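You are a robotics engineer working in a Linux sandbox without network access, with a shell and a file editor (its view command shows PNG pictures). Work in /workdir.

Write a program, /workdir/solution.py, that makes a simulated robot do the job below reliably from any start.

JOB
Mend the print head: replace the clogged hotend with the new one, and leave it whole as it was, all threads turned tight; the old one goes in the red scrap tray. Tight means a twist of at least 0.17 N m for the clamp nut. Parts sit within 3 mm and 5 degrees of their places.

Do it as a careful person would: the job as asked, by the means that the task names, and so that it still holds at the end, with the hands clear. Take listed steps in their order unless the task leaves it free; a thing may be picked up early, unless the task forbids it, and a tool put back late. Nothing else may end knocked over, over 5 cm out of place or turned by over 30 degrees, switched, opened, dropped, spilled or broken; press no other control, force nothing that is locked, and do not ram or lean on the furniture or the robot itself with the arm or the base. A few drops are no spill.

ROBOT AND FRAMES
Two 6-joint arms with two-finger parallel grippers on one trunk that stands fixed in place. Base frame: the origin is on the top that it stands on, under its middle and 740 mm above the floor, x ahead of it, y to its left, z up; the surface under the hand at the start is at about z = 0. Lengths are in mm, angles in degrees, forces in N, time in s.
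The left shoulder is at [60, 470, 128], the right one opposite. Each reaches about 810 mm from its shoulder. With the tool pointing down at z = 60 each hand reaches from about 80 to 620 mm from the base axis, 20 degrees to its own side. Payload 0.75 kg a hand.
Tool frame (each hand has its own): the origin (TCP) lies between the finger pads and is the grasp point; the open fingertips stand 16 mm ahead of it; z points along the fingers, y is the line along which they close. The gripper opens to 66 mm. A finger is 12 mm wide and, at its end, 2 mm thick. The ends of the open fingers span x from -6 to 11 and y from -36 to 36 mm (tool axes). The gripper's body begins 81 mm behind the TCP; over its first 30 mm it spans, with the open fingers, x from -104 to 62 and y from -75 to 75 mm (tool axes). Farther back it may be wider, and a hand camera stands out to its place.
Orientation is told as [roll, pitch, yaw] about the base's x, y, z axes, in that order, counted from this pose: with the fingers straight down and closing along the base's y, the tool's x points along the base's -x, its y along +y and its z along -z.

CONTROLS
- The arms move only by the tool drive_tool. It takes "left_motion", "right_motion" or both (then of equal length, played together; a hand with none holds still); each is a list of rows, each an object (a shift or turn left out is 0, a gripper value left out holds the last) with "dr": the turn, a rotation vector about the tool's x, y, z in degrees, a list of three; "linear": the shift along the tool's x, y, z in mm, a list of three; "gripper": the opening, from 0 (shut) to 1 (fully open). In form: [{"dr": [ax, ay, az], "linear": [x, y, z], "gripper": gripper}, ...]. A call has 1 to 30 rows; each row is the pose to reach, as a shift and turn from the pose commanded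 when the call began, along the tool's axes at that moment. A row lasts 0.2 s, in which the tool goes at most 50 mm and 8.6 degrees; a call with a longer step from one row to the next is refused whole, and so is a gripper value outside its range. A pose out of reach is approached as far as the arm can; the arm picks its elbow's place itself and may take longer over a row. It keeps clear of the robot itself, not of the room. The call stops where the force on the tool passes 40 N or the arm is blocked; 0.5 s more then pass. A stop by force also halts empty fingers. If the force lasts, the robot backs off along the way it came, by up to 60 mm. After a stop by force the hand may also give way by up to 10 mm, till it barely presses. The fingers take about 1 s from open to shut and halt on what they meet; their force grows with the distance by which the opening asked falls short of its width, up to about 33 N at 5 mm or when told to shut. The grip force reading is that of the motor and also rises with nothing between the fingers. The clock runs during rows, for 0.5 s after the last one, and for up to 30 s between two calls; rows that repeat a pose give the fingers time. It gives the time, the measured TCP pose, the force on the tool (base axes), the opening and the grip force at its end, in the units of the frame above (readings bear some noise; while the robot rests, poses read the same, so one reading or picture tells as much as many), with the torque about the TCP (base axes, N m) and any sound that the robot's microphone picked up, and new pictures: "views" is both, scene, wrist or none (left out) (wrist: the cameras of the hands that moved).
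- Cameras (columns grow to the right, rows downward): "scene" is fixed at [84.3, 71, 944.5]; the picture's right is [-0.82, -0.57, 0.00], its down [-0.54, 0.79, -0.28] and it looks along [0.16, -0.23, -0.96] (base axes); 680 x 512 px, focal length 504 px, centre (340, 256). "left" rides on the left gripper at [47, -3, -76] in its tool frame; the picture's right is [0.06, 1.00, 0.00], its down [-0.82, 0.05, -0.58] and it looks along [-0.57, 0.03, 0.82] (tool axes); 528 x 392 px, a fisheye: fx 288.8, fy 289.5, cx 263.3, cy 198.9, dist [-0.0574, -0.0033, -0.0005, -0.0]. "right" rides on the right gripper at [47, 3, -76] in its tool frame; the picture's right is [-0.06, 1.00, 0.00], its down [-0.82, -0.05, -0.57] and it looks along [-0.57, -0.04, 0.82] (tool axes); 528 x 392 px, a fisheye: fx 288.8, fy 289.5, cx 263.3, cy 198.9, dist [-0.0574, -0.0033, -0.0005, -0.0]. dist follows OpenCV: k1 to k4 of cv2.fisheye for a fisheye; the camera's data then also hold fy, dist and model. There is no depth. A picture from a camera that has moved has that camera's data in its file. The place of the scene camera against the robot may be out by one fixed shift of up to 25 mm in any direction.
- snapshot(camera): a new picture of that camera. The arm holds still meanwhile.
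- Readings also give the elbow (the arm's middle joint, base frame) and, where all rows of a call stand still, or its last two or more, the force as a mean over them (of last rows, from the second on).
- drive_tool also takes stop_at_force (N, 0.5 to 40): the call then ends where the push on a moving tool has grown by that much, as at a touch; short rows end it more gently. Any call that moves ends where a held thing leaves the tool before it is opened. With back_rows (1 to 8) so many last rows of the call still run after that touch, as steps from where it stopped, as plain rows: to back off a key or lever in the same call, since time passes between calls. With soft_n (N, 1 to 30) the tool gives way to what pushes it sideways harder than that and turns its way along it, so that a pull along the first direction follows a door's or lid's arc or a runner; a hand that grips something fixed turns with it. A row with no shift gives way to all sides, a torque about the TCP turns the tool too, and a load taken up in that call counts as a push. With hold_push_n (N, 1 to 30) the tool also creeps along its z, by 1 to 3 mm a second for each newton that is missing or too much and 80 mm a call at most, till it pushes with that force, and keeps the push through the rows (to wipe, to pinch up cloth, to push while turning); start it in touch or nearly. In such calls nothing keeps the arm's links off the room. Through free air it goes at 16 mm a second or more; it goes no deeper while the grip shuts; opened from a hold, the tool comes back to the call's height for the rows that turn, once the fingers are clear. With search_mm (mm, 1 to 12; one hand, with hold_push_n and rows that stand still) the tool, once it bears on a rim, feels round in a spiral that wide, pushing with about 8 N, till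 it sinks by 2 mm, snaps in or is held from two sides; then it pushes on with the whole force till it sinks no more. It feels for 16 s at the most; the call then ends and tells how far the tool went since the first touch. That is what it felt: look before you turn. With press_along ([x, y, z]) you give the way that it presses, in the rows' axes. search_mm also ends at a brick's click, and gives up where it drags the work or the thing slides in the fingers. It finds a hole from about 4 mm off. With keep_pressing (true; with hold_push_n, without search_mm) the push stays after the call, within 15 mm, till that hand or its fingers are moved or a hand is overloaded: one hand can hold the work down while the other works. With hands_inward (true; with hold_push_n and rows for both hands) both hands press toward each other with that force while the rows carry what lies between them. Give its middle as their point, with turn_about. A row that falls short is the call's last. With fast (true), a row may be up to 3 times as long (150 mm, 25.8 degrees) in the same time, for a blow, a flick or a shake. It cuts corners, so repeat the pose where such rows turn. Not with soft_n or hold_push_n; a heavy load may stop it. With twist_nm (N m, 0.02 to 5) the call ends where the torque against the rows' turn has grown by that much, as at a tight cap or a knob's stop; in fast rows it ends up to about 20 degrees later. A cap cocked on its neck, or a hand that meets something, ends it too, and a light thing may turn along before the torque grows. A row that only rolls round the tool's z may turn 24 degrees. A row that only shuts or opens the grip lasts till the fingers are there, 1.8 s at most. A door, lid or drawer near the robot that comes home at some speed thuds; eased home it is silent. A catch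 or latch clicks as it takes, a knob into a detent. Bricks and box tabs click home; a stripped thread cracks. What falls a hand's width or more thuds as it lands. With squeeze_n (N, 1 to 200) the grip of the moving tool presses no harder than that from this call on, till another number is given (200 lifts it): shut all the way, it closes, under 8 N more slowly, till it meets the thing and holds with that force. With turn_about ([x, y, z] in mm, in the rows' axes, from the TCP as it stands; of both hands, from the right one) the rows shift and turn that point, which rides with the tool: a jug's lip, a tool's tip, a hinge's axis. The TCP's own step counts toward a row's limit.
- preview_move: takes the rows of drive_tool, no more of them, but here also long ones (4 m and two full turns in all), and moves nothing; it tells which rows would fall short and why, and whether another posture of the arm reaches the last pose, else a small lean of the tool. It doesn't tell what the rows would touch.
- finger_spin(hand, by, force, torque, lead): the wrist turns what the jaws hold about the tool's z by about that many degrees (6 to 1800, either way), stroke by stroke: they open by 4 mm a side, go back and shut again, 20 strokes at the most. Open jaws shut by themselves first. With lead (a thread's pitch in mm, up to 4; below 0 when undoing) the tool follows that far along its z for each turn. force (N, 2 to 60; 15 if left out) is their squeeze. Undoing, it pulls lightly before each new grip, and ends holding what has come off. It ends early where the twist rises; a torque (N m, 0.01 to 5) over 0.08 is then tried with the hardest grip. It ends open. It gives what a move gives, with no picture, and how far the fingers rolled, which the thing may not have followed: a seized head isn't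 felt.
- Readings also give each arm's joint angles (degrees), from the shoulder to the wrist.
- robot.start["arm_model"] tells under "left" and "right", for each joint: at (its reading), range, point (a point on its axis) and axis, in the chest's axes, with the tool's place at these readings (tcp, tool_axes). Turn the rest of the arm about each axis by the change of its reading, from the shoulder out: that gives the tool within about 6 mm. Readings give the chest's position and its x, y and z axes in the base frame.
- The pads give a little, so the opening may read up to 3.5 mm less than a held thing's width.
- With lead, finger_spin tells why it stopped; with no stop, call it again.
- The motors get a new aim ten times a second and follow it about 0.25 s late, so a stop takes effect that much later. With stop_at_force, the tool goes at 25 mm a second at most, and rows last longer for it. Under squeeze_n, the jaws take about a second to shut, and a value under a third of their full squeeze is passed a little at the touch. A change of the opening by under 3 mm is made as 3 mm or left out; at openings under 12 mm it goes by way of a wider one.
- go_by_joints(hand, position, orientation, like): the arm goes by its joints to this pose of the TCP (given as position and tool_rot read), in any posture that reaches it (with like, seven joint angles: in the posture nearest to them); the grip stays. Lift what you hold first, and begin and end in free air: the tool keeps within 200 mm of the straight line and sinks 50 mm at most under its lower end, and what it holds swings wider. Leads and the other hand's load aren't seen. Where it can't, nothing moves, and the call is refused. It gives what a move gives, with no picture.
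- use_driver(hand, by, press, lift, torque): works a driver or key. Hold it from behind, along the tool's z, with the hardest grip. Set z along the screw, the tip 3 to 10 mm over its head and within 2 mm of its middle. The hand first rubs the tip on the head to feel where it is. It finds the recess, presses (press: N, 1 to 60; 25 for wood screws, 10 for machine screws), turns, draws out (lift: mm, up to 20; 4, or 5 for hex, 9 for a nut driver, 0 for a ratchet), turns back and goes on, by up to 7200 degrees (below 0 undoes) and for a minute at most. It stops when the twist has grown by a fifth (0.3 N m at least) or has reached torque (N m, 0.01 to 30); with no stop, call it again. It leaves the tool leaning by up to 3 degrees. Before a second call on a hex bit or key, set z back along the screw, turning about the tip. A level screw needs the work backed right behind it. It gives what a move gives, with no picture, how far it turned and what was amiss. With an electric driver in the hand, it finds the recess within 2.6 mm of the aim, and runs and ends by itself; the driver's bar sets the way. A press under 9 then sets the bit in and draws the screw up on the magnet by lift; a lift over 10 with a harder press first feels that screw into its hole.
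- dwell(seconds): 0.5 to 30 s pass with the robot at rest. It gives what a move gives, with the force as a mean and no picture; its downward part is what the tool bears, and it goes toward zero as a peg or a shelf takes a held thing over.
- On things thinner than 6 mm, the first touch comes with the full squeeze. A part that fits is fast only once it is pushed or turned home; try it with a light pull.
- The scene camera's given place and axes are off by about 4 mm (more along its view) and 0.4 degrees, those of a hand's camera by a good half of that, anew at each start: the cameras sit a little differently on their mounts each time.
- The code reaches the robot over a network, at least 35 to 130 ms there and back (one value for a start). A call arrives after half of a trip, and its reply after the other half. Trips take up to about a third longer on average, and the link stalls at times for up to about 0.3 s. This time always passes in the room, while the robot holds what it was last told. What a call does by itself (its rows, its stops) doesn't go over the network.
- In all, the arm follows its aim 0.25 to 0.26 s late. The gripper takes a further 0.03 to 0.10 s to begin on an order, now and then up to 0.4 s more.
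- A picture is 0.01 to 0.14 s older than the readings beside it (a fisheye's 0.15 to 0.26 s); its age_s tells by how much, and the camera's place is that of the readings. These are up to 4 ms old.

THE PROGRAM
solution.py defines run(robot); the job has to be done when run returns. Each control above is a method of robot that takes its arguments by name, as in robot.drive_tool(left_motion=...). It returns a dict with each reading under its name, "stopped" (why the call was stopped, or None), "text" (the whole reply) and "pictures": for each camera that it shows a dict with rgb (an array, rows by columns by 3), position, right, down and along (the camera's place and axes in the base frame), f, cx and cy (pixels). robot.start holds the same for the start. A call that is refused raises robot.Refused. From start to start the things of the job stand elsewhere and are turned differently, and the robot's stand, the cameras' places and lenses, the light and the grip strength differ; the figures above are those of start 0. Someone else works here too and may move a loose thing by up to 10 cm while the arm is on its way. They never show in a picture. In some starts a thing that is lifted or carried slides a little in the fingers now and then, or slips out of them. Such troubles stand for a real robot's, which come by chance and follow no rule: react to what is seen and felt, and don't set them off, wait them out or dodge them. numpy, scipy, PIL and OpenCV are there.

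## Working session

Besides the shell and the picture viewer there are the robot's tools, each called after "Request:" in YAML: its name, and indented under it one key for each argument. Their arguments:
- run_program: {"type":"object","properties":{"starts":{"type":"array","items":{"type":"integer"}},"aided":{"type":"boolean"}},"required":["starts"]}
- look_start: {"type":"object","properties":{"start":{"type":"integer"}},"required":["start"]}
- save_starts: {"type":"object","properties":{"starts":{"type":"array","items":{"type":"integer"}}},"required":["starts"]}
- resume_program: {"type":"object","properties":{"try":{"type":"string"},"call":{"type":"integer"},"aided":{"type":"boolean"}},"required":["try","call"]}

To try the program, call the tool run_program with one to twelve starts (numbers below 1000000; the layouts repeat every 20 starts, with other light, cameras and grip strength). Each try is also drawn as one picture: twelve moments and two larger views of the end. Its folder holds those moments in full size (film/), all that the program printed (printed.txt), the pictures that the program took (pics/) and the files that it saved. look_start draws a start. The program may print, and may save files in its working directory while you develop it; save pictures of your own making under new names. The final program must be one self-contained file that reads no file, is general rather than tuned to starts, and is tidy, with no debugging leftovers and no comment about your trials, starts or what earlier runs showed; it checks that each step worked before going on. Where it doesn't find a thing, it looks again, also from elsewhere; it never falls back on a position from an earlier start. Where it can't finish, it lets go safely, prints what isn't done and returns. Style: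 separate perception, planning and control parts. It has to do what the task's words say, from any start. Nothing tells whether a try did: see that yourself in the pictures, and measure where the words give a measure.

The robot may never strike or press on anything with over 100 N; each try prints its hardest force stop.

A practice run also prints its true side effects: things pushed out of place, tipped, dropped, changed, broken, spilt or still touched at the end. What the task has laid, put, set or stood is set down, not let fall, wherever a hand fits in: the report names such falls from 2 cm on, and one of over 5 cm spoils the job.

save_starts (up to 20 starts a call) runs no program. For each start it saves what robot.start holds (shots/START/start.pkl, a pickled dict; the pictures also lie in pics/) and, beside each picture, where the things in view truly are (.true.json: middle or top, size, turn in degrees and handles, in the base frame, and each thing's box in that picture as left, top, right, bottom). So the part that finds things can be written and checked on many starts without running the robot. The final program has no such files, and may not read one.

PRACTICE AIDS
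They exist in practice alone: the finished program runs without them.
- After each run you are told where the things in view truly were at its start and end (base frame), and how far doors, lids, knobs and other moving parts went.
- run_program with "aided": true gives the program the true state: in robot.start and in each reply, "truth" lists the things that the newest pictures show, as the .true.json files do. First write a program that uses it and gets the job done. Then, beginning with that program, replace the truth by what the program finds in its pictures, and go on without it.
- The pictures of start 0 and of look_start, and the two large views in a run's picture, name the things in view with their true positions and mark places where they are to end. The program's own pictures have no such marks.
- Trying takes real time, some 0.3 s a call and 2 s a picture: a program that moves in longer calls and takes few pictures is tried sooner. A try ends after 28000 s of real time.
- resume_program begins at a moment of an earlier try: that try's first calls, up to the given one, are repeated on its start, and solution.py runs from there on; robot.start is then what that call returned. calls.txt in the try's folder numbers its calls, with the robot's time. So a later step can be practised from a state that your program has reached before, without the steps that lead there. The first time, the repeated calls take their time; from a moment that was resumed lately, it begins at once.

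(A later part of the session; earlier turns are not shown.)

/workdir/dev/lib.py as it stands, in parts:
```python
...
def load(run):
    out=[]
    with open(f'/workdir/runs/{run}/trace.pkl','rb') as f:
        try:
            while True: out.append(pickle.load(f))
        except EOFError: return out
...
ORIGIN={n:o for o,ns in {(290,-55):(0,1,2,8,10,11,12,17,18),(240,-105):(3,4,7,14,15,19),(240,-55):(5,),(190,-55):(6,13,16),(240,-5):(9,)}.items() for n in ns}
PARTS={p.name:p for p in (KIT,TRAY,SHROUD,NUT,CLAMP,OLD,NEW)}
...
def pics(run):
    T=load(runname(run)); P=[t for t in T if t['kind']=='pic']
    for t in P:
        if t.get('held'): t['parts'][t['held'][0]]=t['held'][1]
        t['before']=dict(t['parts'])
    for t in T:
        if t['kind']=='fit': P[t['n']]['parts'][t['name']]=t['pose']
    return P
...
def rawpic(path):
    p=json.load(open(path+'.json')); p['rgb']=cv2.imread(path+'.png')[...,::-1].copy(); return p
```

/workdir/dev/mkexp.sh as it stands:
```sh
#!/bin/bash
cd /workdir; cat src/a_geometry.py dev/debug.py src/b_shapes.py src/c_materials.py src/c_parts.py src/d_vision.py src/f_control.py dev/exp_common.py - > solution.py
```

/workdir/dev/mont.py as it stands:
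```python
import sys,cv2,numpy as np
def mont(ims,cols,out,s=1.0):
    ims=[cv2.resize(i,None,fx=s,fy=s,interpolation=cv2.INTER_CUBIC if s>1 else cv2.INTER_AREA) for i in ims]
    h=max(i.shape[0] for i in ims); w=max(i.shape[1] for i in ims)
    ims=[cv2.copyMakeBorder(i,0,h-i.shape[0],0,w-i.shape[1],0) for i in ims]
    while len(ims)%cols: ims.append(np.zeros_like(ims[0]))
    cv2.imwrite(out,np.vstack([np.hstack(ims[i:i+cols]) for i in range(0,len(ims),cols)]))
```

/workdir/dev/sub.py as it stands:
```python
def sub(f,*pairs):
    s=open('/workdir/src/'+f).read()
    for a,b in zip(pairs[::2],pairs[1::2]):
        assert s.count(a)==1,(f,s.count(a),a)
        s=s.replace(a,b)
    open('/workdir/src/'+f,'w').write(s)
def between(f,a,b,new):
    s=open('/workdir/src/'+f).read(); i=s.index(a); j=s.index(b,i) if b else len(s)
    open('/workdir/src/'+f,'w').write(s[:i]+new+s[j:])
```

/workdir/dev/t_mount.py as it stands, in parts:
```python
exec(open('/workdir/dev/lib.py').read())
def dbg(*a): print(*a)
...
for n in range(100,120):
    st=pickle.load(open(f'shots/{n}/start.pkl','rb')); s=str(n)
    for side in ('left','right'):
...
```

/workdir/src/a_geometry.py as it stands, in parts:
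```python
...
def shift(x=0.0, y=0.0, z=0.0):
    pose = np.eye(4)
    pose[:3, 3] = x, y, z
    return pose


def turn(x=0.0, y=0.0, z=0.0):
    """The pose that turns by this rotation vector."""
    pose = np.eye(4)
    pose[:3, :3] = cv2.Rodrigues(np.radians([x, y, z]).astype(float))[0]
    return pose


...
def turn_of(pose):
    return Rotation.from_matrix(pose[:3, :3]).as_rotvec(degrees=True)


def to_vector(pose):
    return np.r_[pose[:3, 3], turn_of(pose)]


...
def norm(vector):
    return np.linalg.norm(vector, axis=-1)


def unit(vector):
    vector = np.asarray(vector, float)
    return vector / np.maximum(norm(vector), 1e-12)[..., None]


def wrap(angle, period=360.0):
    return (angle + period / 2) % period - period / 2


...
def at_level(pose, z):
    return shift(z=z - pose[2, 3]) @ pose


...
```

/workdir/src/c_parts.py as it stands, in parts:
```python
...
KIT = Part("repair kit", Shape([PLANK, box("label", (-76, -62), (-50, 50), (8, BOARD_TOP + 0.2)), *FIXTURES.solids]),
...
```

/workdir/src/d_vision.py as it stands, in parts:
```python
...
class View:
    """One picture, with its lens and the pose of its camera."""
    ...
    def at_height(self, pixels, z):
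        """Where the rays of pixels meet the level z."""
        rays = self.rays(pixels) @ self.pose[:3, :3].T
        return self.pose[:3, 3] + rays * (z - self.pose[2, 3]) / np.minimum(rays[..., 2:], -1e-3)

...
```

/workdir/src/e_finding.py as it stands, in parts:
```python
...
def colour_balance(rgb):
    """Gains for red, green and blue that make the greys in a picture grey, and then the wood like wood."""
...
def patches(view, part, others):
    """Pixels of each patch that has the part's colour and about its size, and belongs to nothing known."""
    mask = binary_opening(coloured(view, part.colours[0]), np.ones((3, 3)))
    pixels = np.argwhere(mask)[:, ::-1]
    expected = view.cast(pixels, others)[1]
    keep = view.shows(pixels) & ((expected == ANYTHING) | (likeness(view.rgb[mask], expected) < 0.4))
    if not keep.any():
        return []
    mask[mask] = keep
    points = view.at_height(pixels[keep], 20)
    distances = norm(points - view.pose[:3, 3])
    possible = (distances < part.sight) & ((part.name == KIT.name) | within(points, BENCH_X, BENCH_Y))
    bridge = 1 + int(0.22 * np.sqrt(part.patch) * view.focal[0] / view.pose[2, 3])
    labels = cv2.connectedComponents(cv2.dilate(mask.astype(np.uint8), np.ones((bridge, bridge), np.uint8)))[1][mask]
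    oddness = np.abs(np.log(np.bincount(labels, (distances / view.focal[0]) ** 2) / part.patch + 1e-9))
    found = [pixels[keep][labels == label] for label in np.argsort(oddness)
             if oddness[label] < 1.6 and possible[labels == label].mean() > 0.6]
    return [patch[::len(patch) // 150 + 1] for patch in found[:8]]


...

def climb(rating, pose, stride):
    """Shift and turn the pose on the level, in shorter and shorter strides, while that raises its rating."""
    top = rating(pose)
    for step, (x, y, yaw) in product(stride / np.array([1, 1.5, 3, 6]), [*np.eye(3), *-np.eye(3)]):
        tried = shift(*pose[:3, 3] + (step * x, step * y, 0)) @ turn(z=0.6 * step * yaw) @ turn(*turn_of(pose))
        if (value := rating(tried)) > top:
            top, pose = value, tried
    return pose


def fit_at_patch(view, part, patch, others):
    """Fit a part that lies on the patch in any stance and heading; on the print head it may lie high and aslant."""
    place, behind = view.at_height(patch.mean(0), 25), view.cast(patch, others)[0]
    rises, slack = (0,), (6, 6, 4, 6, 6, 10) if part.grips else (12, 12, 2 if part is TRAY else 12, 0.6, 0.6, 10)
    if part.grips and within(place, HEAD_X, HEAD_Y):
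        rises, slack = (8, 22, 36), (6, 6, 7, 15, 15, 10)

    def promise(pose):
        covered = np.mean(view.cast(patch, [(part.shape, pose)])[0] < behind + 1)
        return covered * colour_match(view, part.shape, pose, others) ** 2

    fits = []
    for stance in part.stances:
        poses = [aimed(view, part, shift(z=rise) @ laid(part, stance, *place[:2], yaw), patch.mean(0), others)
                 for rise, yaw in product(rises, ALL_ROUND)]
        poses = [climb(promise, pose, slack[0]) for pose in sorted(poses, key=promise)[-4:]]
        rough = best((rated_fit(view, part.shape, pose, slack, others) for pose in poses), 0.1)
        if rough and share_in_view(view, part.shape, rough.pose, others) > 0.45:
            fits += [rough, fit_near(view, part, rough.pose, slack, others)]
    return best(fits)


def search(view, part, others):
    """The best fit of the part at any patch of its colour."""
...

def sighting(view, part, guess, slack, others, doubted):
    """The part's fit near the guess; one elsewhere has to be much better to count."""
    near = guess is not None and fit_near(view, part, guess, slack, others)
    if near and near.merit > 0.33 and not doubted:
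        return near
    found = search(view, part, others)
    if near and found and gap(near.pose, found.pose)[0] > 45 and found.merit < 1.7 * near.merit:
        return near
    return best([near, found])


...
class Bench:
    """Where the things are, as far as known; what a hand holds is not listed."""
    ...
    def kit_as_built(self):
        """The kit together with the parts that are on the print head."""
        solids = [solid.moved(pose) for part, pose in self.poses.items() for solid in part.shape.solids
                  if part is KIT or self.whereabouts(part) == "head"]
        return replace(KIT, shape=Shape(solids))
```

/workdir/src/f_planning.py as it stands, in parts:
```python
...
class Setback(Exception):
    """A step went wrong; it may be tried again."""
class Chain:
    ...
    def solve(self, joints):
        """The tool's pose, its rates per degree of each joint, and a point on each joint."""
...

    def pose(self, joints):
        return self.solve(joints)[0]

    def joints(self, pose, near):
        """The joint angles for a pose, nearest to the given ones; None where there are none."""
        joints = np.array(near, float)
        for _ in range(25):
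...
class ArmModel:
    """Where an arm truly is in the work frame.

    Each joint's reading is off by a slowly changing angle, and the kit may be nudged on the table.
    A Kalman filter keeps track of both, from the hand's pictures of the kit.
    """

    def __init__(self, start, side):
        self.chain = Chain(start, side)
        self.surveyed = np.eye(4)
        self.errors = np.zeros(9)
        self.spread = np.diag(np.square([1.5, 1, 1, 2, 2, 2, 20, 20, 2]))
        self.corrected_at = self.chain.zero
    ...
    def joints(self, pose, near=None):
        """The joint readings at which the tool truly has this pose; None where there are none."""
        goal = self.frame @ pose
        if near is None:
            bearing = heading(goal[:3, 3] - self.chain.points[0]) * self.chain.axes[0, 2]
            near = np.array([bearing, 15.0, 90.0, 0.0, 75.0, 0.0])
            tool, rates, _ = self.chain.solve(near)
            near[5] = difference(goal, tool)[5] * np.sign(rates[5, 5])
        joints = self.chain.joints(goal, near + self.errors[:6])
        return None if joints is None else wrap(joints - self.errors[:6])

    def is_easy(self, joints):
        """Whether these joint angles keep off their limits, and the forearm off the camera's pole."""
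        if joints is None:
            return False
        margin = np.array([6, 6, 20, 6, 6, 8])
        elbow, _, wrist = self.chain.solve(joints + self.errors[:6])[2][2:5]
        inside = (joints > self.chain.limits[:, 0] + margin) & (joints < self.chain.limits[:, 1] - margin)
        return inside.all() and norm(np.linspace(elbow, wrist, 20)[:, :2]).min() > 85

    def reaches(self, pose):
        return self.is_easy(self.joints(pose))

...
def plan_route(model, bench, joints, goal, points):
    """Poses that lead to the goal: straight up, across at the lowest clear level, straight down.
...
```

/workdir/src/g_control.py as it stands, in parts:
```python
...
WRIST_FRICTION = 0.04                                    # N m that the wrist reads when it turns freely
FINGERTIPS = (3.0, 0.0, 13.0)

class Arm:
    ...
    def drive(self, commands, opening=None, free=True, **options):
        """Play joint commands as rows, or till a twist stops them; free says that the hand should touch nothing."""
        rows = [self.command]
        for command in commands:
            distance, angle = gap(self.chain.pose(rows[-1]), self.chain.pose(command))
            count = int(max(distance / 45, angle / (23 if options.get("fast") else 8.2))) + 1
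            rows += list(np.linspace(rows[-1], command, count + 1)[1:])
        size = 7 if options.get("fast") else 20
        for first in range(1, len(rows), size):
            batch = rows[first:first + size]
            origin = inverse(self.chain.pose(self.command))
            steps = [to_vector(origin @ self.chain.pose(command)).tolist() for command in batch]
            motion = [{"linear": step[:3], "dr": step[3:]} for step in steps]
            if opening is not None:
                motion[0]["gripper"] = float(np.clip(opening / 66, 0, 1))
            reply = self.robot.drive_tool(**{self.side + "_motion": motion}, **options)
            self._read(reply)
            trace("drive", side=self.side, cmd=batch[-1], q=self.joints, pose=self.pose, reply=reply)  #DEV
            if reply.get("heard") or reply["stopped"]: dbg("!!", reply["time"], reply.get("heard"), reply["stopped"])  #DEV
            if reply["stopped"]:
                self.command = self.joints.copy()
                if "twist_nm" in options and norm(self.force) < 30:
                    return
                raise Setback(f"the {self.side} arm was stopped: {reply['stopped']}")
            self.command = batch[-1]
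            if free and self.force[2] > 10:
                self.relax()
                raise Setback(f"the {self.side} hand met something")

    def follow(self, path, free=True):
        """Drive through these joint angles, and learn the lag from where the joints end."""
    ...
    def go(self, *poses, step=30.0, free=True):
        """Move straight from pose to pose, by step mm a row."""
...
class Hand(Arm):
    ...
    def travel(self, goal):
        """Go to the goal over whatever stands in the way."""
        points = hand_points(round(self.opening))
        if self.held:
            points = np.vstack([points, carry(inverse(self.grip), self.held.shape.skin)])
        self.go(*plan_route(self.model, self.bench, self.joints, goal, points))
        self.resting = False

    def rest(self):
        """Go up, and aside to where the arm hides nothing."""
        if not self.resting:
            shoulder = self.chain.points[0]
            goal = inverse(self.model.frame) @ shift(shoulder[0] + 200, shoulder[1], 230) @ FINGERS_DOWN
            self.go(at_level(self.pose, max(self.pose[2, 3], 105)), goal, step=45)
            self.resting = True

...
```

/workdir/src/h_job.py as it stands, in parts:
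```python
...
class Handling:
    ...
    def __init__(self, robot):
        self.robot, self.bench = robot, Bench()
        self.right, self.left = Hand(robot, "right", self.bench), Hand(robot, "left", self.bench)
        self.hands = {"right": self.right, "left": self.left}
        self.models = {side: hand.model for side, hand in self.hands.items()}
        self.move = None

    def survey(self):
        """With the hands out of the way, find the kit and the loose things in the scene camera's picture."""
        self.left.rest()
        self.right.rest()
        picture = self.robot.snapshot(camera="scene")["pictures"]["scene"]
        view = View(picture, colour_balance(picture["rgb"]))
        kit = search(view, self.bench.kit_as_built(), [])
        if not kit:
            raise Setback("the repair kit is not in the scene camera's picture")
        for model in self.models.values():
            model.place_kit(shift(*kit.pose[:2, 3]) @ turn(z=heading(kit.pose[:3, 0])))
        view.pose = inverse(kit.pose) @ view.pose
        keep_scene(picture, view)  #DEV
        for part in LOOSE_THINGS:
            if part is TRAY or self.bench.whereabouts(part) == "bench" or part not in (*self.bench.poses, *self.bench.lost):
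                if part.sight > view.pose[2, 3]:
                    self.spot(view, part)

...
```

```bash
cd /workdir && cat > /tmp/t.py <<'EOF'
exec(open('/workdir/dev/lib.py').read())
print([k for k in [t for t in load('029_start32') if t['kind']=='drive'][-1]['reply'] if 'left' not in k])
def dbg(*a): print(*a)
run='029_start8'
B=Bench(); B.poses={PARTS[n]:T for n,T in [t for t in pics(run) if t['side']!='scene'][-1]['parts'].items()}; K=B.kit_as_built()
_c=climb
def climb(r,p,s):
    q=_c(r,p,s); print(to_vector(p).round(),'%.2f'%r(p),to_vector(q).round(),'%.2f'%r(q), 'true %.2f'%r(shift(297,-56,0))); return q
for f in sorted((f for f in os.listdir(f'runs/{run}/pics') if 'scene.json' in f),key=lambda f:int(f.split('_')[0]))[-4:]:
    p=rawpic(f'runs/{run}/pics/{f[:-5]}'); v=View(p,colour_balance(p['rgb'])); ps=patches(v,K,[]); print(f,[q.mean(0).round() for q in ps])
    for q in ps:
        if norm(q.mean(0)-(342,231))<30: fit_at_patch(v,K,q,[])
EOF
python3 /tmp/t.py
```

```text
['stopped', 'text', 'time', 'right_position', 'right_tool_rot', 'right_contact_force', 'right_wrist_torque', 'right_gripper_width', 'right_finger_force', 'right_joint angles', 'right_elbow', 'right hand out of reach, approached as far as the arm can', "right joints allow a turn about the tool's z of", 'chest position', 'chest axes']
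507_scene.json [array([423.,  27.]), array([352., 253.]), array([573., 153.]), array([486.,  58.]), array([498., 133.]), array([555.,  85.])]
[304. -73.  -0.   0.   0.  15.] 0.25 [296. -57.  -0.   0.   0.   1.] 0.55 true 0.55
[306. -54.  -0.   0.   0. 180.] 0.25 [ 308.  -54.   -0.   -0.   -0. -179.] 0.27 true 0.55
[283. -49.  -0.   0.   0.   0.] 0.29 [297. -55.  -0.   0.   0.   0.] 0.55 true 0.55
[293. -47.  -0.   0.   0. -15.] 0.33 [295. -55.  -0.   0.   0.  -1.] 0.56 true 0.55
      merits [0.44 0.16 0.43 0.43]
      merits [0.44 0.44 0.43 0.44 0.43 0.43 0.43 0.43 0.44]
      merits [0.44 0.44]
812_scene.json [array([424.,  27.]), array([572., 153.]), array([342., 231.]), array([499., 133.])]
[ 332.  -55.   -0.   -0.   -0. -165.] 0.20 [358. -55.  -0.   0.   0. 179.] 0.34 true 0.70
[323. -23.  -0.   0.   0. -15.] 0.22 [303. -25.  -0.   0.   0. -13.] 0.30 true 0.70
[314. -26.  -0.   0.   0.   0.] 0.22 [298. -30.  -0.   0.   0.  -7.] 0.33 true 0.70
[338. -47.  -0.   0.   0.  15.] 0.24 [334. -59.  -0.   0.   0.  15.] 0.27 true 0.70
      merits [0.17 0.05 0.08 0.07]
      merits [0.17 0.17 0.17 0.17 0.17 0.17 0.17 0.17 0.17]
      merits [0.17]
813_scene.json [array([424.,  27.]), array([572., 153.]), array([342., 231.]), array([499., 133.])]
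[ 332.  -55.   -0.   -0.   -0. -165.] 0.20 [358. -55.  -0.   0.   0. 179.] 0.34 true 0.69
[323. -23.   0.   0.   0. -15.] 0.22 [303. -25.   0.   0.   0. -13.] 0.30 true 0.69
[314. -26.  -0.   0.   0.   0.] 0.22 [298. -30.  -0.   0.   0.  -7.] 0.33 true 0.69
[338. -47.  -0.   0.   0.  15.] 0.24 [334. -59.  -0.   0.   0.  15.] 0.26 true 0.69
      merits [0.17 0.05 0.08 0.07]
      merits [0.17 0.17 0.17 0.17 0.17 0.17 0.17 0.17 0.17]
      merits [0.17]
814_scene.json [array([424.,  27.]), array([572., 153.]), array([342., 231.]), array([499., 133.])]
[ 332.  -55.   -0.   -0.   -0. -165.] 0.20 [358. -55.  -0.   0.   0. 179.] 0.34 true 0.70
[323. -23.  -0.   0.   0. -15.] 0.22 [303. -23.  -0.   0.   0. -13.] 0.29 true 0.70
[314. -26.  -0.   0.   0.   0.] 0.22 [298. -38.  -0.   0.   0.   0.] 0.37 true 0.70
[338. -47.  -0.   0.   0.  15.] 0.24 [334. -59.  -0.   0.   0.  15.] 0.26 true 0.70
      merits [0.17 0.05 0.61 0.07]
      merits [0.59 0.59 0.59 0.59 0.59 0.59 0.59 0.59 0.59]
      merits [0.61 0.59]
```

```bash
cd /workdir && cat > /tmp/e.py <<'EOF'
exec(open('/workdir/dev/sub.py').read())
between('e_finding.py','def climb(','def fit_at_patch(','''def climb(rating, pose, stride):
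    """Shift and turn the pose on the level, in shorter and shorter strides, while that raises its rating."""
    top, step = rating(pose), 2 * stride
    while step >= stride / 4:
        tried = [shift(*pose[:3, 3] + (x, y, 0)) @ turn(z=0.6 * yaw) @ turn(*turn_of(pose))
                 for x, y, yaw in step * np.vstack([np.eye(3), -np.eye(3)])]
        values = [rating(other) for other in tried]
        if max(values) > top + 0.005:
            top, pose = max(values), tried[np.argmax(values)]
        else:
            step /= 2
    return pose


''')
sub('e_finding.py','bridge = 1 + int(0.22 * np.sqrt(part.patch) * view.focal[0] / view.pose[2, 3])','bridge = 1 + int((6 if part.grips else 30) * view.focal[0] / view.pose[2, 3])',
'sorted(poses, key=promise)[-4:]','sorted(poses, key=promise)[-3 if part.grips else -6:]')
sub('c_parts.py','["teal"], 3500, [np.eye(4)], [np.eye(4)])','["teal"], 3000, [np.eye(4)], [np.eye(4)], slack=(8, 8, 3, 0.5, 0.5, 3))')
sub('h_job.py','''        kit = search(view, self.bench.kit_as_built(), [])
        if not kit:
            raise Setback("the repair kit is not in the scene camera's picture")
''','''        kit = sighting(view, self.bench.kit_as_built(), self.kit_pose, KIT.slack, [])
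        if not kit:
            raise Setback("the repair kit is not in the scene camera's picture")
        self.kit_pose = kit.pose
''','self.move = None','self.move = self.kit_pose = None')
sub('e_finding.py','others, doubted):','others, doubted=False):')
# reach limits
sub('f_planning.py','''        return None if joints is None else wrap(joints - self.errors[:6])
''','''        if joints is not None and self.chain.allows(wrap(joints - self.errors[:6]), margin=(1, 1, 20, 1, 1, 1)):
            return wrap(joints - self.errors[:6])
        return None
''','''        if joints is None:
            return False
        margin = np.array([6, 6, 20, 6, 6, 8])
        elbow, _, wrist = self.chain.solve(joints + self.errors[:6])[2][2:5]
        inside = (joints > self.chain.limits[:, 0] + margin) & (joints < self.chain.limits[:, 1] - margin)
        return inside.all() and norm(np.linspace(elbow, wrist, 20)[:, :2]).min() > 85
''','''        if joints is None or not self.chain.allows(joints, margin=(6, 6, 26 + spare, 6, 6, 8)):
            return False
        elbow, _, wrist = self.chain.solve(joints + self.errors[:6])[2][2:5]
        return norm(np.linspace(elbow, wrist, 20)[:, :2]).min() > 75 + spare
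''','def is_easy(self, joints):','def is_easy(self, joints, spare=0.0):','return self.is_easy(self.joints(pose))','return self.is_easy(self.joints(pose), spare=10.0)',
'''    def pose(self, joints):
        return self.solve(joints)[0]
''','''    def pose(self, joints):
        return self.solve(joints)[0]

    def allows(self, joints, margin):
        return ((joints > self.limits[:, 0] + margin) & (joints < self.limits[:, 1] - margin)).all()
''')
sub('g_control.py','''            if reply["stopped"]:
                self.command''','''            if any("out of reach" in key for key in reply):
                self.command = self.joints + self.lag
                raise Setback(f"the {self.side} arm fell short")
            if reply["stopped"]:
                self.command''',
'''            self.go(at_level(self.pose, max(self.pose[2, 3], 105)), goal, step=45)
''','''            if self.model.joints(at_level(self.pose, 105), self.joints) is None:
                self.follow(list(np.linspace(self.joints, self.joints + DRAWN_IN, 4)[1:]), free=False)
            self.go(at_level(self.pose, max(self.pose[2, 3], 105)), goal, step=45)
''','''FINGERTIPS = ''','''DRAWN_IN = np.array([0, -12, 12, 0, 0, 0])               # degrees that bring a stretched arm up and back
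FINGERTIPS = ''',
'''        self.go(*plan_route(self.model, self.bench, self.joints, goal, points))
        self.resting = False
''','''        route = plan_route(self.model, self.bench, self.joints, goal, points)
        self.resting = False
        self.go(*route)
''')
EOF
python3 /tmp/e.py; cat > /tmp/t.py <<'EOF'
exec(open('/workdir/dev/lib.py').read())
rng=np.random.default_rng(int(sys.argv[1])); K=Bench().kit_as_built(); s=''
for n in list(range(100,120))[int(sys.argv[1])::2]:
    p=pickle.load(open(f'shots/{n}/start.pkl','rb'))['pictures']['scene']; v=View(p,colour_balance(p['rgb'])); ps=patches(v,K,[])
    d=[norm(v.at_height(q.mean(0),20)[:2]-ORIGIN[n%20]) for q in ps]; q=ps[np.argmin(d)]; s+=f'\n{n} rank {np.argmin(d)} d {min(d):.0f}'
    for k in range(3):
        t=time.time(); f=fit_at_patch(v,K,q+(k>0)*unit(rng.normal(size=2))*22,[]); s+=' %.2f(%.0fs)'%(f.merit if f else 0,time.time()-t)
print(s)
EOF
python3 /tmp/t.py 0 & python3 /tmp/t.py 1; wait
```

```text
101 rank 1 d 15 0.61(4s) 0.61(4s) 0.61(4s)
103 rank 1 d 49 0.54(4s) 0.54(4s) 0.54(4s)
105 rank 1 d 5 0.66(4s) 0.66(4s) 0.66(4s)
107 rank 1 d 25 0.50(4s) 0.49(4s) 0.50(4s)
109 rank 1 d 15 0.56(4s) 0.56(4s) 0.56(4s)
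111 rank 1 d 13 0.60(4s) 0.60(4s) 0.60(4s)
113 rank 1 d 7 0.62(4s) 0.62(4s) 0.62(5s)
115 rank 1 d 19 0.58(4s) 0.58(5s) 0.58(4s)
117 rank 0 d 3 0.50(4s) 0.50(4s) 0.50(4s)
119 rank 1 d 28 0.53(4s) 0.53(4s) 0.53(4s)

100 rank 0 d 14 0.43(4s) 0.43(4s) 0.44(4s)
102 rank 1 d 21 0.55(4s) 0.55(4s) 0.55(5s)
104 rank 1 d 41 0.45(4s) 0.45(5s) 0.45(4s)
106 rank 1 d 8 0.58(4s) 0.58(5s) 0.58(5s)
108 rank 0 d 17 0.58(5s) 0.58(4s) 0.58(5s)
110 rank 0 d 20 0.50(4s) 0.50(4s) 0.50(4s)
112 rank 1 d 17 0.53(4s) 0.53(5s) 0.53(4s)
114 rank 1 d 18 0.53(4s) 0.53(4s) 0.53(4s)
116 rank 0 d 16 0.58(4s) 0.58(4s) 0.59(4s)
118 rank 1 d 19 0.45(4s) 0.45(4s) 0.45(4s)
```

```bash
cd /workdir && wc -l src/*.py && cat src/f_planning.py
```

```text
  102 src/a_geometry.py
   98 src/b_shapes.py
   28 src/c_materials.py
  149 src/c_parts.py
  207 src/d_vision.py
  282 src/e_finding.py
  314 src/f_planning.py
  313 src/g_control.py
  378 src/h_job.py
 1871 total


# =============================================================================
# Planning: reach, room, routes and grips
# =============================================================================

JOINTS = [0, 1, 3, 4, 5, 6]


class Setback(Exception):
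    """A step went wrong; it may be tried again."""


class Chain:
    """An arm's kinematics, in the base frame."""

    def __init__(self, start, side):
        model = start["arm_model"][side]
        chest = shift(*start["chest position"])
        chest[:3, :3] = np.array(start["chest axes"]).T
        self.zero = np.array(model["at"])[JOINTS]
        self.limits = np.array(model["range"])[JOINTS]
        self.points = carry(chest, model["point"])[JOINTS]
        self.axes = unit(np.array(model["axis"])[JOINTS] @ chest[:3, :3].T)
        tool = shift(*model["tcp"])
        tool[:3, :3] = Rotation.from_matrix(np.array(model["tool_axes"]).T).as_matrix()
        self.tool = chest @ tool

    def solve(self, joints):
        """The tool's pose, its rates per degree of each joint, and a point on each joint."""
        link, points, axes = np.eye(4), [], []
        for point, axis, angle in zip(self.points, self.axes, joints - self.zero):
            points.append(carry(link, point))
            axes.append(link[:3, :3] @ axis)
            link = link @ shift(*point) @ turn(*(axis * angle)) @ shift(*-point)
        tool, points, axes = link @ self.tool, np.array(points), np.array(axes)
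        return tool, np.vstack([np.radians(np.cross(axes, tool[:3, 3] - points)).T, axes.T]), points

    def pose(self, joints):
        return self.solve(joints)[0]

    def allows(self, joints, margin):
        return ((joints > self.limits[:, 0] + margin) & (joints < self.limits[:, 1] - margin)).all()

    def joints(self, pose, near):
        """The joint angles for a pose, nearest to the given ones; None where there are none."""
        joints = np.array(near, float)
        for _ in range(25):
            tool, rates, _ = self.solve(joints)
            miss = difference(pose, tool)
            if np.abs(miss).max() < 1e-3:
                return joints
            step = np.linalg.solve(rates.T @ rates + 1e-4 * np.eye(6), rates.T @ miss)
            joints += step * min(1.0, 25 / np.abs(step).max())
        return None


class ArmModel:
    """Where an arm truly is in the work frame.

    Each joint's reading is off by a slowly changing angle, and the kit may be nudged on the table.
    A Kalman filter keeps track of both, from the hand's pictures of the kit.
    """

    def __init__(self, start, side):
        self.chain = Chain(start, side)
        self.surveyed = np.eye(4)
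        self.errors = np.zeros(9)
        self.spread = np.diag(np.square([1.5, 1, 1, 2, 2, 2, 20, 20, 2]))
        self.corrected_at = self.chain.zero

    @property
    def frame(self):
        """The work frame in the base frame."""
        return shift(*self.errors[6:8]) @ self.surveyed @ turn(z=self.errors[8])

    def place_kit(self, frame):
        """Begin anew from a rough pose of the kit."""
        self.surveyed, self.errors[6:] = frame, 0
        self.spread[6:], self.spread[:, 6:] = 0, 0
        self.spread[6:, 6:] = np.diag(np.square([20, 20, 2]))

    def pose(self, joints):
        return inverse(self.frame) @ self.chain.pose(joints + self.errors[:6])

    def correct(self, joints, fit):
        """Take in a fit of the kit about the tool."""
        seen = inverse(fit.pose) @ self.pose(joints)
        axes = np.kron(np.eye(2), (self.frame @ seen)[:3, :3])
        noise = axes @ fit.spread @ axes.T + 0.05 ** 2 * np.eye(6)
        travel = np.abs(joints - self.corrected_at) @ [1, 1, 1, 0.5, 0.5, 0.1]
        drift = np.array([1, 1, 1, 3, 3, 3]) * (1e-3 + 5e-4 * travel)
        nudge = np.array([1, 1, 0.1]) * (0.1 + max(0.0, norm(fit.state[:3]) - 1.5 - 0.05 * travel) ** 2)
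        spread, before = self.spread + np.diag(np.r_[drift, nudge]), self.errors
        for _ in range(3):
            tool, rates, _ = self.chain.solve(joints + self.errors[:6])
            lever = np.radians(np.cross([0, 0, 1], tool[:3, 3] - self.frame[:3, 3]))
            rates = np.c_[rates, -np.eye(6)[:, :2], -np.r_[lever, 0, 0, 1]]
            gain = spread @ rates.T @ np.linalg.inv(rates @ spread @ rates.T + noise)
            self.errors = before + gain @ (difference(self.frame @ seen, tool) + rates @ (self.errors - before))
        self.spread, self.corrected_at = spread - gain @ rates @ spread, joints

    def joints(self, pose, near=None):
        """The joint readings at which the tool truly has this pose; None where there are none."""
        goal = self.frame @ pose
        if near is None:
            bearing = heading(goal[:3, 3] - self.chain.points[0]) * self.chain.axes[0, 2]
            near = np.array([bearing, 15.0, 90.0, 0.0, 75.0, 0.0])
            tool, rates, _ = self.chain.solve(near)
            near[5] = difference(goal, tool)[5] * np.sign(rates[5, 5])
        joints = self.chain.joints(goal, near + self.errors[:6])
        if joints is not None and self.chain.allows(wrap(joints - self.errors[:6]), margin=(1, 1, 20, 1, 1, 1)):
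            return wrap(joints - self.errors[:6])
        return None

    def is_easy(self, joints, spare=0.0):
        """Whether these joint angles keep off their limits, and the forearm off the camera's pole."""
        if joints is None or not self.chain.allows(joints, margin=(6, 6, 26 + spare, 6, 6, 8)):
            return False
        elbow, _, wrist = self.chain.solve(joints + self.errors[:6])[2][2:5]
        return norm(np.linspace(elbow, wrist, 20)[:, :2]).min() > 75 + spare

    def reaches(self, pose):
        return self.is_easy(self.joints(pose), spare=10.0)

    def line(self, start, goal, step):
        """Joint angles that take the TCP straight from these joint angles to the goal; None if it cannot."""
        begin = self.pose(start)
        distance, angle = gap(begin, goal)
        end = self.joints(goal, start if angle < 30 else None)
        if end is None:
            return None
        count = int(max(distance / step, np.abs(end - start).max() / 7.5)) + 1
        path = []
        for share in np.arange(1, count + 1) / count:
            between = start + share * (end - start)
            pose = self.pose(between)
            pose[:3, 3] = begin[:3, 3] + share * (goal[:3, 3] - begin[:3, 3])
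            path.append(self.joints(pose, between))
        return None if any(joints is None for joints in path) else path


def hand_points(opening):
    return np.vstack([fingers(opening).skin, GRIPPER_BODY.skin])


def clearance(points, things, enough=30.0):
    """The least distance from the points to the things; below zero where one is inside."""
    least = enough
    for shape, pose in things:
        local = carry(inverse(pose), points)
        local = local[local[:, 2] < shape.corners[:, 2].max() + least]
        for solid in shape.solids:
            near = local[norm(local - solid.middle) < solid.radius + max(least, 0)]
            if len(near):
                least = min(least, (near @ solid.normals.T - solid.offsets).max(1).min())
    return least


def obstacles(model, bench, *but):
    fixed = [(FIXTURES, np.eye(4)), (BEHIND_BOARD, np.eye(4)), (ROBOT_STAND, inverse(model.frame))]
    return fixed + bench.helping_hand + bench.things(KIT, *but)


def plan_route(model, bench, joints, goal, points):
    """Poses that lead to the goal: straight up, across at the lowest clear level, straight down.

    points are those of the hand and its load, in the tool's frame.
    """
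    start = model.pose(joints)
    things = obstacles(model, bench) + [(GROUND, np.eye(4))]
    detours = [[], [shift(x=-start[0, 3]) @ start, shift(x=-goal[0, 3]) @ goal]]
    for margin, detour, rise in product((11.0, 3.0), detours, (0, 6, 12, 18, 24, 32, 40, 50, 65, 85, 125)):
        level = min(start[2, 3], goal[2, 3]) + rise
        corners = [at_level(pose, max(pose[2, 3], level)) for pose in (start, *detour, goal)]
        path = [model.joints(corners[0], joints)]
        for corner in corners[1:]:
            if path[-1] is not None:
                path += model.line(path[-1], corner, 12) or [None]
        if path[-1] is None or not all(map(model.is_easy, path[3:-2])):
            continue
        if clearance(np.vstack([carry(model.pose(step), points) for step in path]), things, margin) >= margin:
            return corners + [goal]
    raise Setback("there is no clear way for the hand")


@dataclass
class Move:
    """One hand takes a part from pose to target; an interim target is only a parking spot."""

    side: str
    part: Part
    pose: np.ndarray
    grip: np.ndarray
    target: np.ndarray
    interim: bool = False


def width_in(part, grip):
    return np.ptp(carry(inverse(grip), part.shape.corners)[:, 1])


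def opening_for(part, grip):
    return min(66, round(width_in(part, grip)) + 11)


def viewpoint(tool):
    """Where the hand's camera sees well what this tool pose would grip."""
    return shift(z=42) @ tool @ shift(x=15)


def room_for_hand(model, bench, part, pose, grip):
    """How far the open hand keeps from other things in this grip; below zero where it cannot grip so."""
    tool = pose @ grip
    points = carry(tool, hand_points(opening_for(part, grip)))
    sunk = min(0.0, clearance(carry(pose, part.shape.corners), [(GROUND, np.eye(4))]))
    if clearance(points, [(GROUND, np.eye(4))]) - sunk < 0.3:
        return -1.0
    room = clearance(points, obstacles(model, bench, part))
    return room if room < 0 or model.reaches(tool) and model.reaches(shift(z=15) @ viewpoint(tool)) else -1.0


def slant(tool):
    return tilt_of(tool @ FINGERS_DOWN)


def plan_move(models, bench, part, choice, targets, spare=0.0):
    """The easiest way for one of the arms to take the part to one of the targets; None if there is none.

    The targets are all turned alike; spare is the room that the hand needs there.
    """
    options = []
    for grip in choice:
        there = slant(targets[0] @ grip)
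        for twin in part.twins if there < 48 else []:
            pose = bench.poses[part] @ twin
            here, askew = slant(pose @ grip), abs(90 - angle_between((pose @ grip)[:3, 1], (0, 0, 1)))
            if here < 48 and askew < 27:
                cost = here ** 2 + there ** 2 + gap(grip, choice[0])[1] ** 2 * (choice is part.grips)
                options.append((cost + 3 * askew ** 2 + gap(pose, targets[0])[1], pose, grip))
    options.sort(key=lambda option: option[0])
    rooms = {}
    for least, side, index in product((4.0, 0.0), models, range(len(options))):
        _, pose, grip = options[index]
        if (side, index) not in rooms:
            rooms[side, index] = room_for_hand(models[side], bench, part, pose, grip)
        for target in targets if rooms[side, index] >= least else []:
            if room_for_hand(models[side], bench, part, target, grip) >= spare:
                return Move(side, part, pose, grip, target)
    return None


def free_spots(model, bench, part, stance, near):
    """Poses on the bare board that this arm reaches, the nearest first."""
    places = sorted(product(range(-40, 111, 10), range(-260, 261, 10)), key=lambda place: norm(np.subtract(place, near)))
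    things = obstacles(model, bench, part)
    poses = (laid(part, stance, x, y) for x, y in places if abs(y) > 60)
    spots = (pose for pose in poses if clearance(carry(pose, part.shape.skin) * (1, 1, 0) + (0, 0, 12), things) > 16
             and model.reaches(viewpoint(shift(*pose[:3, 3]) @ part.grips[0])))
    return list(islice(spots, 80))


def plan_fitting(models, bench, part):
    """How the right hand takes the part straight to its seat."""
    return plan_move({"right": models["right"]}, bench, part, part.grips, [part.seat])


def suits_seat(model, bench, part, grip):
    """Whether the part can be fitted in this grip; the nut has to sit on the wrist's axis."""
    if part is NUT:
        return slant(grip) < 4.5 and norm(carry(inverse(grip), (0, 0, 4))[:2]) < 2.2
    return room_for_hand(model, bench, part, part.seat, grip) > -0.5


def plan_parking(models, bench, part, choice):
    """How a hand stands the part on a free spot, upright or as nearly so as one grip allows."""
    for stance in (np.eye(4), turn(y=90), turn(y=-90))[:3 if tilt_of(bench.poses[part]) > 100 else 1]:
        spots = free_spots(models["right"], bench, part, stance, (0, 80 if bench.poses[part][1, 3] > 45 else -80))
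        move = spots and plan_move(models, bench, part, choice, spots, spare=10.0)
        if move:
            return replace(move, interim=True)
    return None


def plan_unmounting(models, bench, part):
    return plan_parking({"right": models["right"]}, bench, part, part.grips)


def plan_relaying(models, bench, part):
    return plan_parking(models, bench, part, part.loose_grips)


def plan_removal(models, bench, part):
    return plan_unmounting(models, bench, part) or plan_relaying(models, bench, part)


def tray_spot(bench):
    """The old hotend's pose in the middle of the scrap tray."""
    x, y, z = bench.poses[TRAY][:3, 3]
    return shift(x, y, z + TRAY_FLOOR + 11)


def plan_scrapping(models, bench, part):
    return plan_move(models, bench, part, part.grips, [tray_spot(bench)])


def tasks_left(bench):
    """What is still to do, in order, as (action, part)."""
    unfitted = [NEW, CLAMP, NUT, SHROUD]
    while unfitted and bench.whereabouts(unfitted[0]) == "head" and bench.is_home(unfitted[0]):
        unfitted.pop(0)
    in_the_way = [part for part in unfitted[1:] or unfitted if bench.whereabouts(part) == "head"]
    scrap = [] if bench.whereabouts(OLD) == "tray" else [("scrap", OLD)]
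    return [("take off", part) for part in reversed(in_the_way)] + scrap + [("fit", part) for part in unfitted]
```

```bash
cd /workdir && cat src/c_parts.py
```

```text
# The work frame rides on the kit: its origin lies on the table under the middle of the clamp,
# and its x runs along the hotend, toward the motor.
BOARD_TOP = 9.3
BOARD_X, BOARD_Y = (-79.8, 140.0), (-300.0, 300.0)
TRAY_FLOOR = 3.5
THREAD_END = 51.0
THREAD_PITCH = 1.0
MOTOR_TOP = (19.0, 3.0, 39.3)


def cradle(y):
    return [box("grey", (-44.6, -34.6), (y - 5.8, y + 5.8), (BOARD_TOP, 15.5)),
            box("grey", (-26.6, -8.8), (y - 8.7, y + 8.7), (BOARD_TOP, 13.5)),
            box("grey", (-26.6, -8.8), (y + 8.7, y + 13.8), (BOARD_TOP, 16.5)),
            box("grey", (-26.6, -8.8), (y - 13.8, y - 8.7), (BOARD_TOP, 16.5))]


def tray():
    rings = np.array([[(x, y, z) for x, y in oblong((inset - 55, 55 - inset), (inset - 65, 65 - inset), cut=4)]
                      for z, inset in ((0, 2), (0, 3.5), (22, 0), (22, 1.5))])
    walls = [Solid("red", *[[*rings[k, [i - 1, i]], *rings[k + 1, [i, i - 1]]] for k in (0, 2)]) for i in range(8)]
    return Shape([slab("red", rings[1, :, :2], (0, TRAY_FLOOR), outlined=False), *walls], spacing=3.0)


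def hotend(block, nozzle):
    return Shape([box(block, (-8.1, 8.1), (-8.1, 8.1), (-25.65, -14.6)).moved(turn(y=90)),
                  rod(nozzle, (0.7, 3.2), (-32, -29), outlined=False), rod(nozzle, 3.6, (-29, -25.65)),
                  rod("steel", 11, (-10.33, 15.5)), rod("steel", 5, (15.5, 18), outlined=False),
                  rod("steel", 8.12, (18, 22.17)), rod("steel", 6.1, (22.17, 28.43)), rod("steel", 8.12, (28.43, 32.1))],
                 spacing=1.0, details=[rod("shadow", 11.02, (x, x + 1.23)) for x in -8.84 + 2.708 * np.arange(9)])


@lru_cache(maxsize=64)
def fingers(opening):
    """Both fingers, in the tool's frame."""
    solids = []
    for side in (-1, 1):
        def section(x, y, z):
            return [(x[i], side * (opening / 2 + y[j]), z) for i, j in ((0, 0), (1, 0), (1, 1), (0, 1))]
        tip, knuckle = section((-1.16, 8.55), (-0.08, 2.28), 16), section((-30, 32), (6, 29), -50)
        solids += [Solid("finger", tip, section((-21.35, 19.94), (5.61, 26.7), -40)),
                   Solid("finger", section((-21, 23), (5, 29), -37), knuckle, outlined=False),
                   Solid("finger", knuckle, section((-30, 27), (6, 29), -75), outlined=False)]
    return Shape(solids, spacing=1.0)


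GRIPPER_BODY = Shape([
    box("finger", (-24, 24), (-75, 75), (-105, -73)),
    box("finger", (20, 62), (-10, 10), (-100, -73)),
    box("finger", (-106, -30), (-27, 27), (-145, -95)),
    box("finger", (-32, 32), (-32, 32), (-250, -100)),
], spacing=15)
CARRIAGE = Shape([
    box("teal", (-52, 63), (-34, 34), (9, 15.4)),
    box("steel", (20, 62), (-21, 21), (15.3, 23.1), cut=3.9),
    box("black", (20.1, 61.9), (-20.9, 20.9), (23.1, 31.8), cut=3.9, outlined=False),
    box("steel", (20, 62), (-21, 21), (31.8, 39.2), cut=3.9),
    box("teal", (11, 20), (-12, 12), (15.3, 39.3)),
    *[post("teal", (0, y), 7, (15.3, 31)) for y in (-18, 18)],
    *[box("teal", (-2.6, 2.5), y, (15.3, top)) for y, top in (((-12, -6.2), 31), ((-6.2, 6.2), 25), ((6.2, 12), 31))],
    *[box("teal", (-34.1, -28.3), y, (15.3, top)) for y, top in (((-14, -11.3), 31), ((-11.3, 11.3), 20), ((11.3, 14), 31))],
    post("steel", (0, -18), 2.94, (31, 50.8)),
    post("steel", (0, 18), 2.88, (31, 41.1)),
    *[post("steel", (-31, y), 2.26, (15.3, 22.8)) for y in (-22.45, 22.45)],
])
FIXTURES = Shape([
    box("grey", (-59, 70.5), (-40.4, 40.4), (BOARD_TOP, 15.1)),
    box("black", (-52.7, 64.7), (-34.7, 34.7), (9, 15.12), outlined=False),
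    *cradle(125), *cradle(200), *CARRIAGE.solids,
])
PLANK = box("wood", BOARD_X, BOARD_Y, (0, BOARD_TOP))
GROUND = Shape([PLANK, box("grey", (-900, 900), (-900, 900), (-50, 0))], spacing=100)
BEHIND_BOARD = Shape([Solid("label", *[[(x, -600, z), (x, 600, z), (600, 600, z), (600, -600, z)]
                                       for x, z in ((160, 0), (270, 270))])], spacing=100)
ROBOT_STAND = Shape([post("grey", (0, 0), 52, (0, 100)), post("grey", (0, 0), 30, (100, 800)),
                     *[post("grey", (60, y), radius, (0, top)) for y in (-470, 470) for radius, top in ((120, 25), (90, 250))]],
                    spacing=100)


@dataclass(eq=False)
class Part:
    """A loose thing."""

    name: str
    shape: Shape
    colours: list                      # the material that it is spotted by, and those of its own that look like it
    patch: float                       # how many square mm of these show, roughly
    twins: list                        # the turns that leave it looking the same
    stances: list                      # the turns in which it can lie on a flat top
    seat: np.ndarray = None            # its pose in the print head
    entry: float = 0.0                 # how far over its seat it can first meet the head
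    grips: list = None                 # the tool's poses on it that suit the print head, the best first
    loose_grips: list = None           # those that serve to move it or to turn it over
    slack: tuple = (4, 4, 3, 5, 5, 6)  # how far it may be from where it is expected, along and about its axes
    sight: float = np.inf              # from how far it can be told from other things
    clarity: float = 1.0               # how well it stands out in a picture


def turns(axis, step, span=360):
    return [turn(**{axis: angle}) for angle in range(0, span, step)]


def grips(pinch, pad, leans, rolls=(0,), yaws=(0,)):
    """Tool poses with the point pad of the tool on the point pinch of a part.

    The tool leans toward its camera, which then sees under what it holds.
    """
    return [shift(*pinch) @ turn(z=yaw) @ turn(x=roll) @ turn(y=-lean) @ FINGERS_DOWN @ inverse(shift(*pad))
            for lean, roll, yaw in product(leans, rolls, yaws)]


ALL_ROUND = range(0, 360, 15)
HOTEND_ROLLS = sorted(range(-24, 25, 4), key=abs)

KIT = Part("repair kit", Shape([PLANK, box("label", (-76, -62), (-50, 50), (8, BOARD_TOP + 0.2)), *FIXTURES.solids]),
           ["teal"], 3000, [np.eye(4)], [np.eye(4)], slack=(8, 8, 3, 0.5, 0.5, 3))
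TRAY = Part("scrap tray", tray(), ["red"], 14000, turns("z", 180), [np.eye(4)], slack=(8, 8, 1.5, 0.5, 0.5, 6))
SHROUD = Part("fan shroud", Shape([
    box("yellow", (-15.9, 15.9), (-27.9, 27.9), (30.2, 32.95)),
    *[box("yellow", (-15.9, 15.9), y, (0, 30.2)) for y in ((-27.9, -26.1), (26.1, 27.9))],
    *[post("yellow", (0, y), 6.15, (0.1, 30.2)) for y in (-22, 22)],
    box("black", (-14.95, 14.95), (-14.95, 14.95), (32.95, 42.95), cut=1.5),
    post("white", (0, 0), 5.85, (35, 42.97)),
], spacing=1.0), ["yellow"], 1300, turns("z", 180), turns("y", 90, 270) + [turn(x=90)],
    seat=shift(-31, 0, 15.3), entry=8.5,
    grips=grips((1, 0, 26), (3, 0, 8), (17, 13)), loose_grips=grips((0, 0, 20), (3, 0, 10), ALL_ROUND, yaws=(0, 90)))
NUT = Part("clamp nut", Shape([
    *[slab("red", circle(12.07, 6), (4.3, 14), smooth=True).moved(turn(z=angle)) for angle in (15, 45)],
    post("brass", (0, 0), 4.88, (0, 14.02)),
    post("bore", (0, 0), 3.42, (-0.02, 14.04)),
], spacing=1.0), ["red"], 500, turns("z", 30), turns("y", 90, 270),
    seat=shift(0, -18, 45), entry=7.5,
    grips=grips((0, 0, 7), (0, 0, 12), (0,)), loose_grips=grips((0, 0, 9), (3, 0, 12), ALL_ROUND))
CLAMP = Part("hotend clamp", Shape([
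    box("orange", (-2.6, 2.6), (-11.5, 11.5), (7, 14.15)),
    *[box("orange", (-2.6, 2.6), y, (0.5, 7)) for y in ((-12, -6.5), (6.5, 12))],
    *[post("orange", (0, y), 7.05, (0.6, 13.75)) for y in (-17.95, 17.95)],
    *[post("bore", (0, y), 3.22, (0.3, 13.8)) for y in (-17.95, 17.95)],
], spacing=1.0), ["orange"], 550, turns("z", 180), turns("y", 90, 270),
    seat=shift(0, 0, 31), entry=21.5,
    grips=grips((0, 0, 8), (3, 0, 12), (15,)), loose_grips=grips((0, 0, 7), (3, 0, 13), ALL_ROUND))
NEW = Part("new hotend", hotend("blue", "brass"), ["blue"], 280, turns("x", 90), turns("x", 30, 90),
           seat=shift(-25.1, 0, 31), entry=6.5, grips=grips((5, 0, 0), (3, 0, 11), (15, 5), HOTEND_ROLLS),
           loose_grips=grips((2, 0, 0), (3, 0, 11), (0, 15, -15, 30, -30), HOTEND_ROLLS, (0, 180)),
           slack=(4, 4, 3, 25, 5, 6))
OLD = replace(NEW, name="clogged hotend", shape=hotend("burnt", "burnt"), colours=["burnt", "steel"], patch=800,
              sight=180, clarity=0.78)
LOOSE_THINGS = (TRAY, NEW, SHROUD, CLAMP, NUT, OLD)
```

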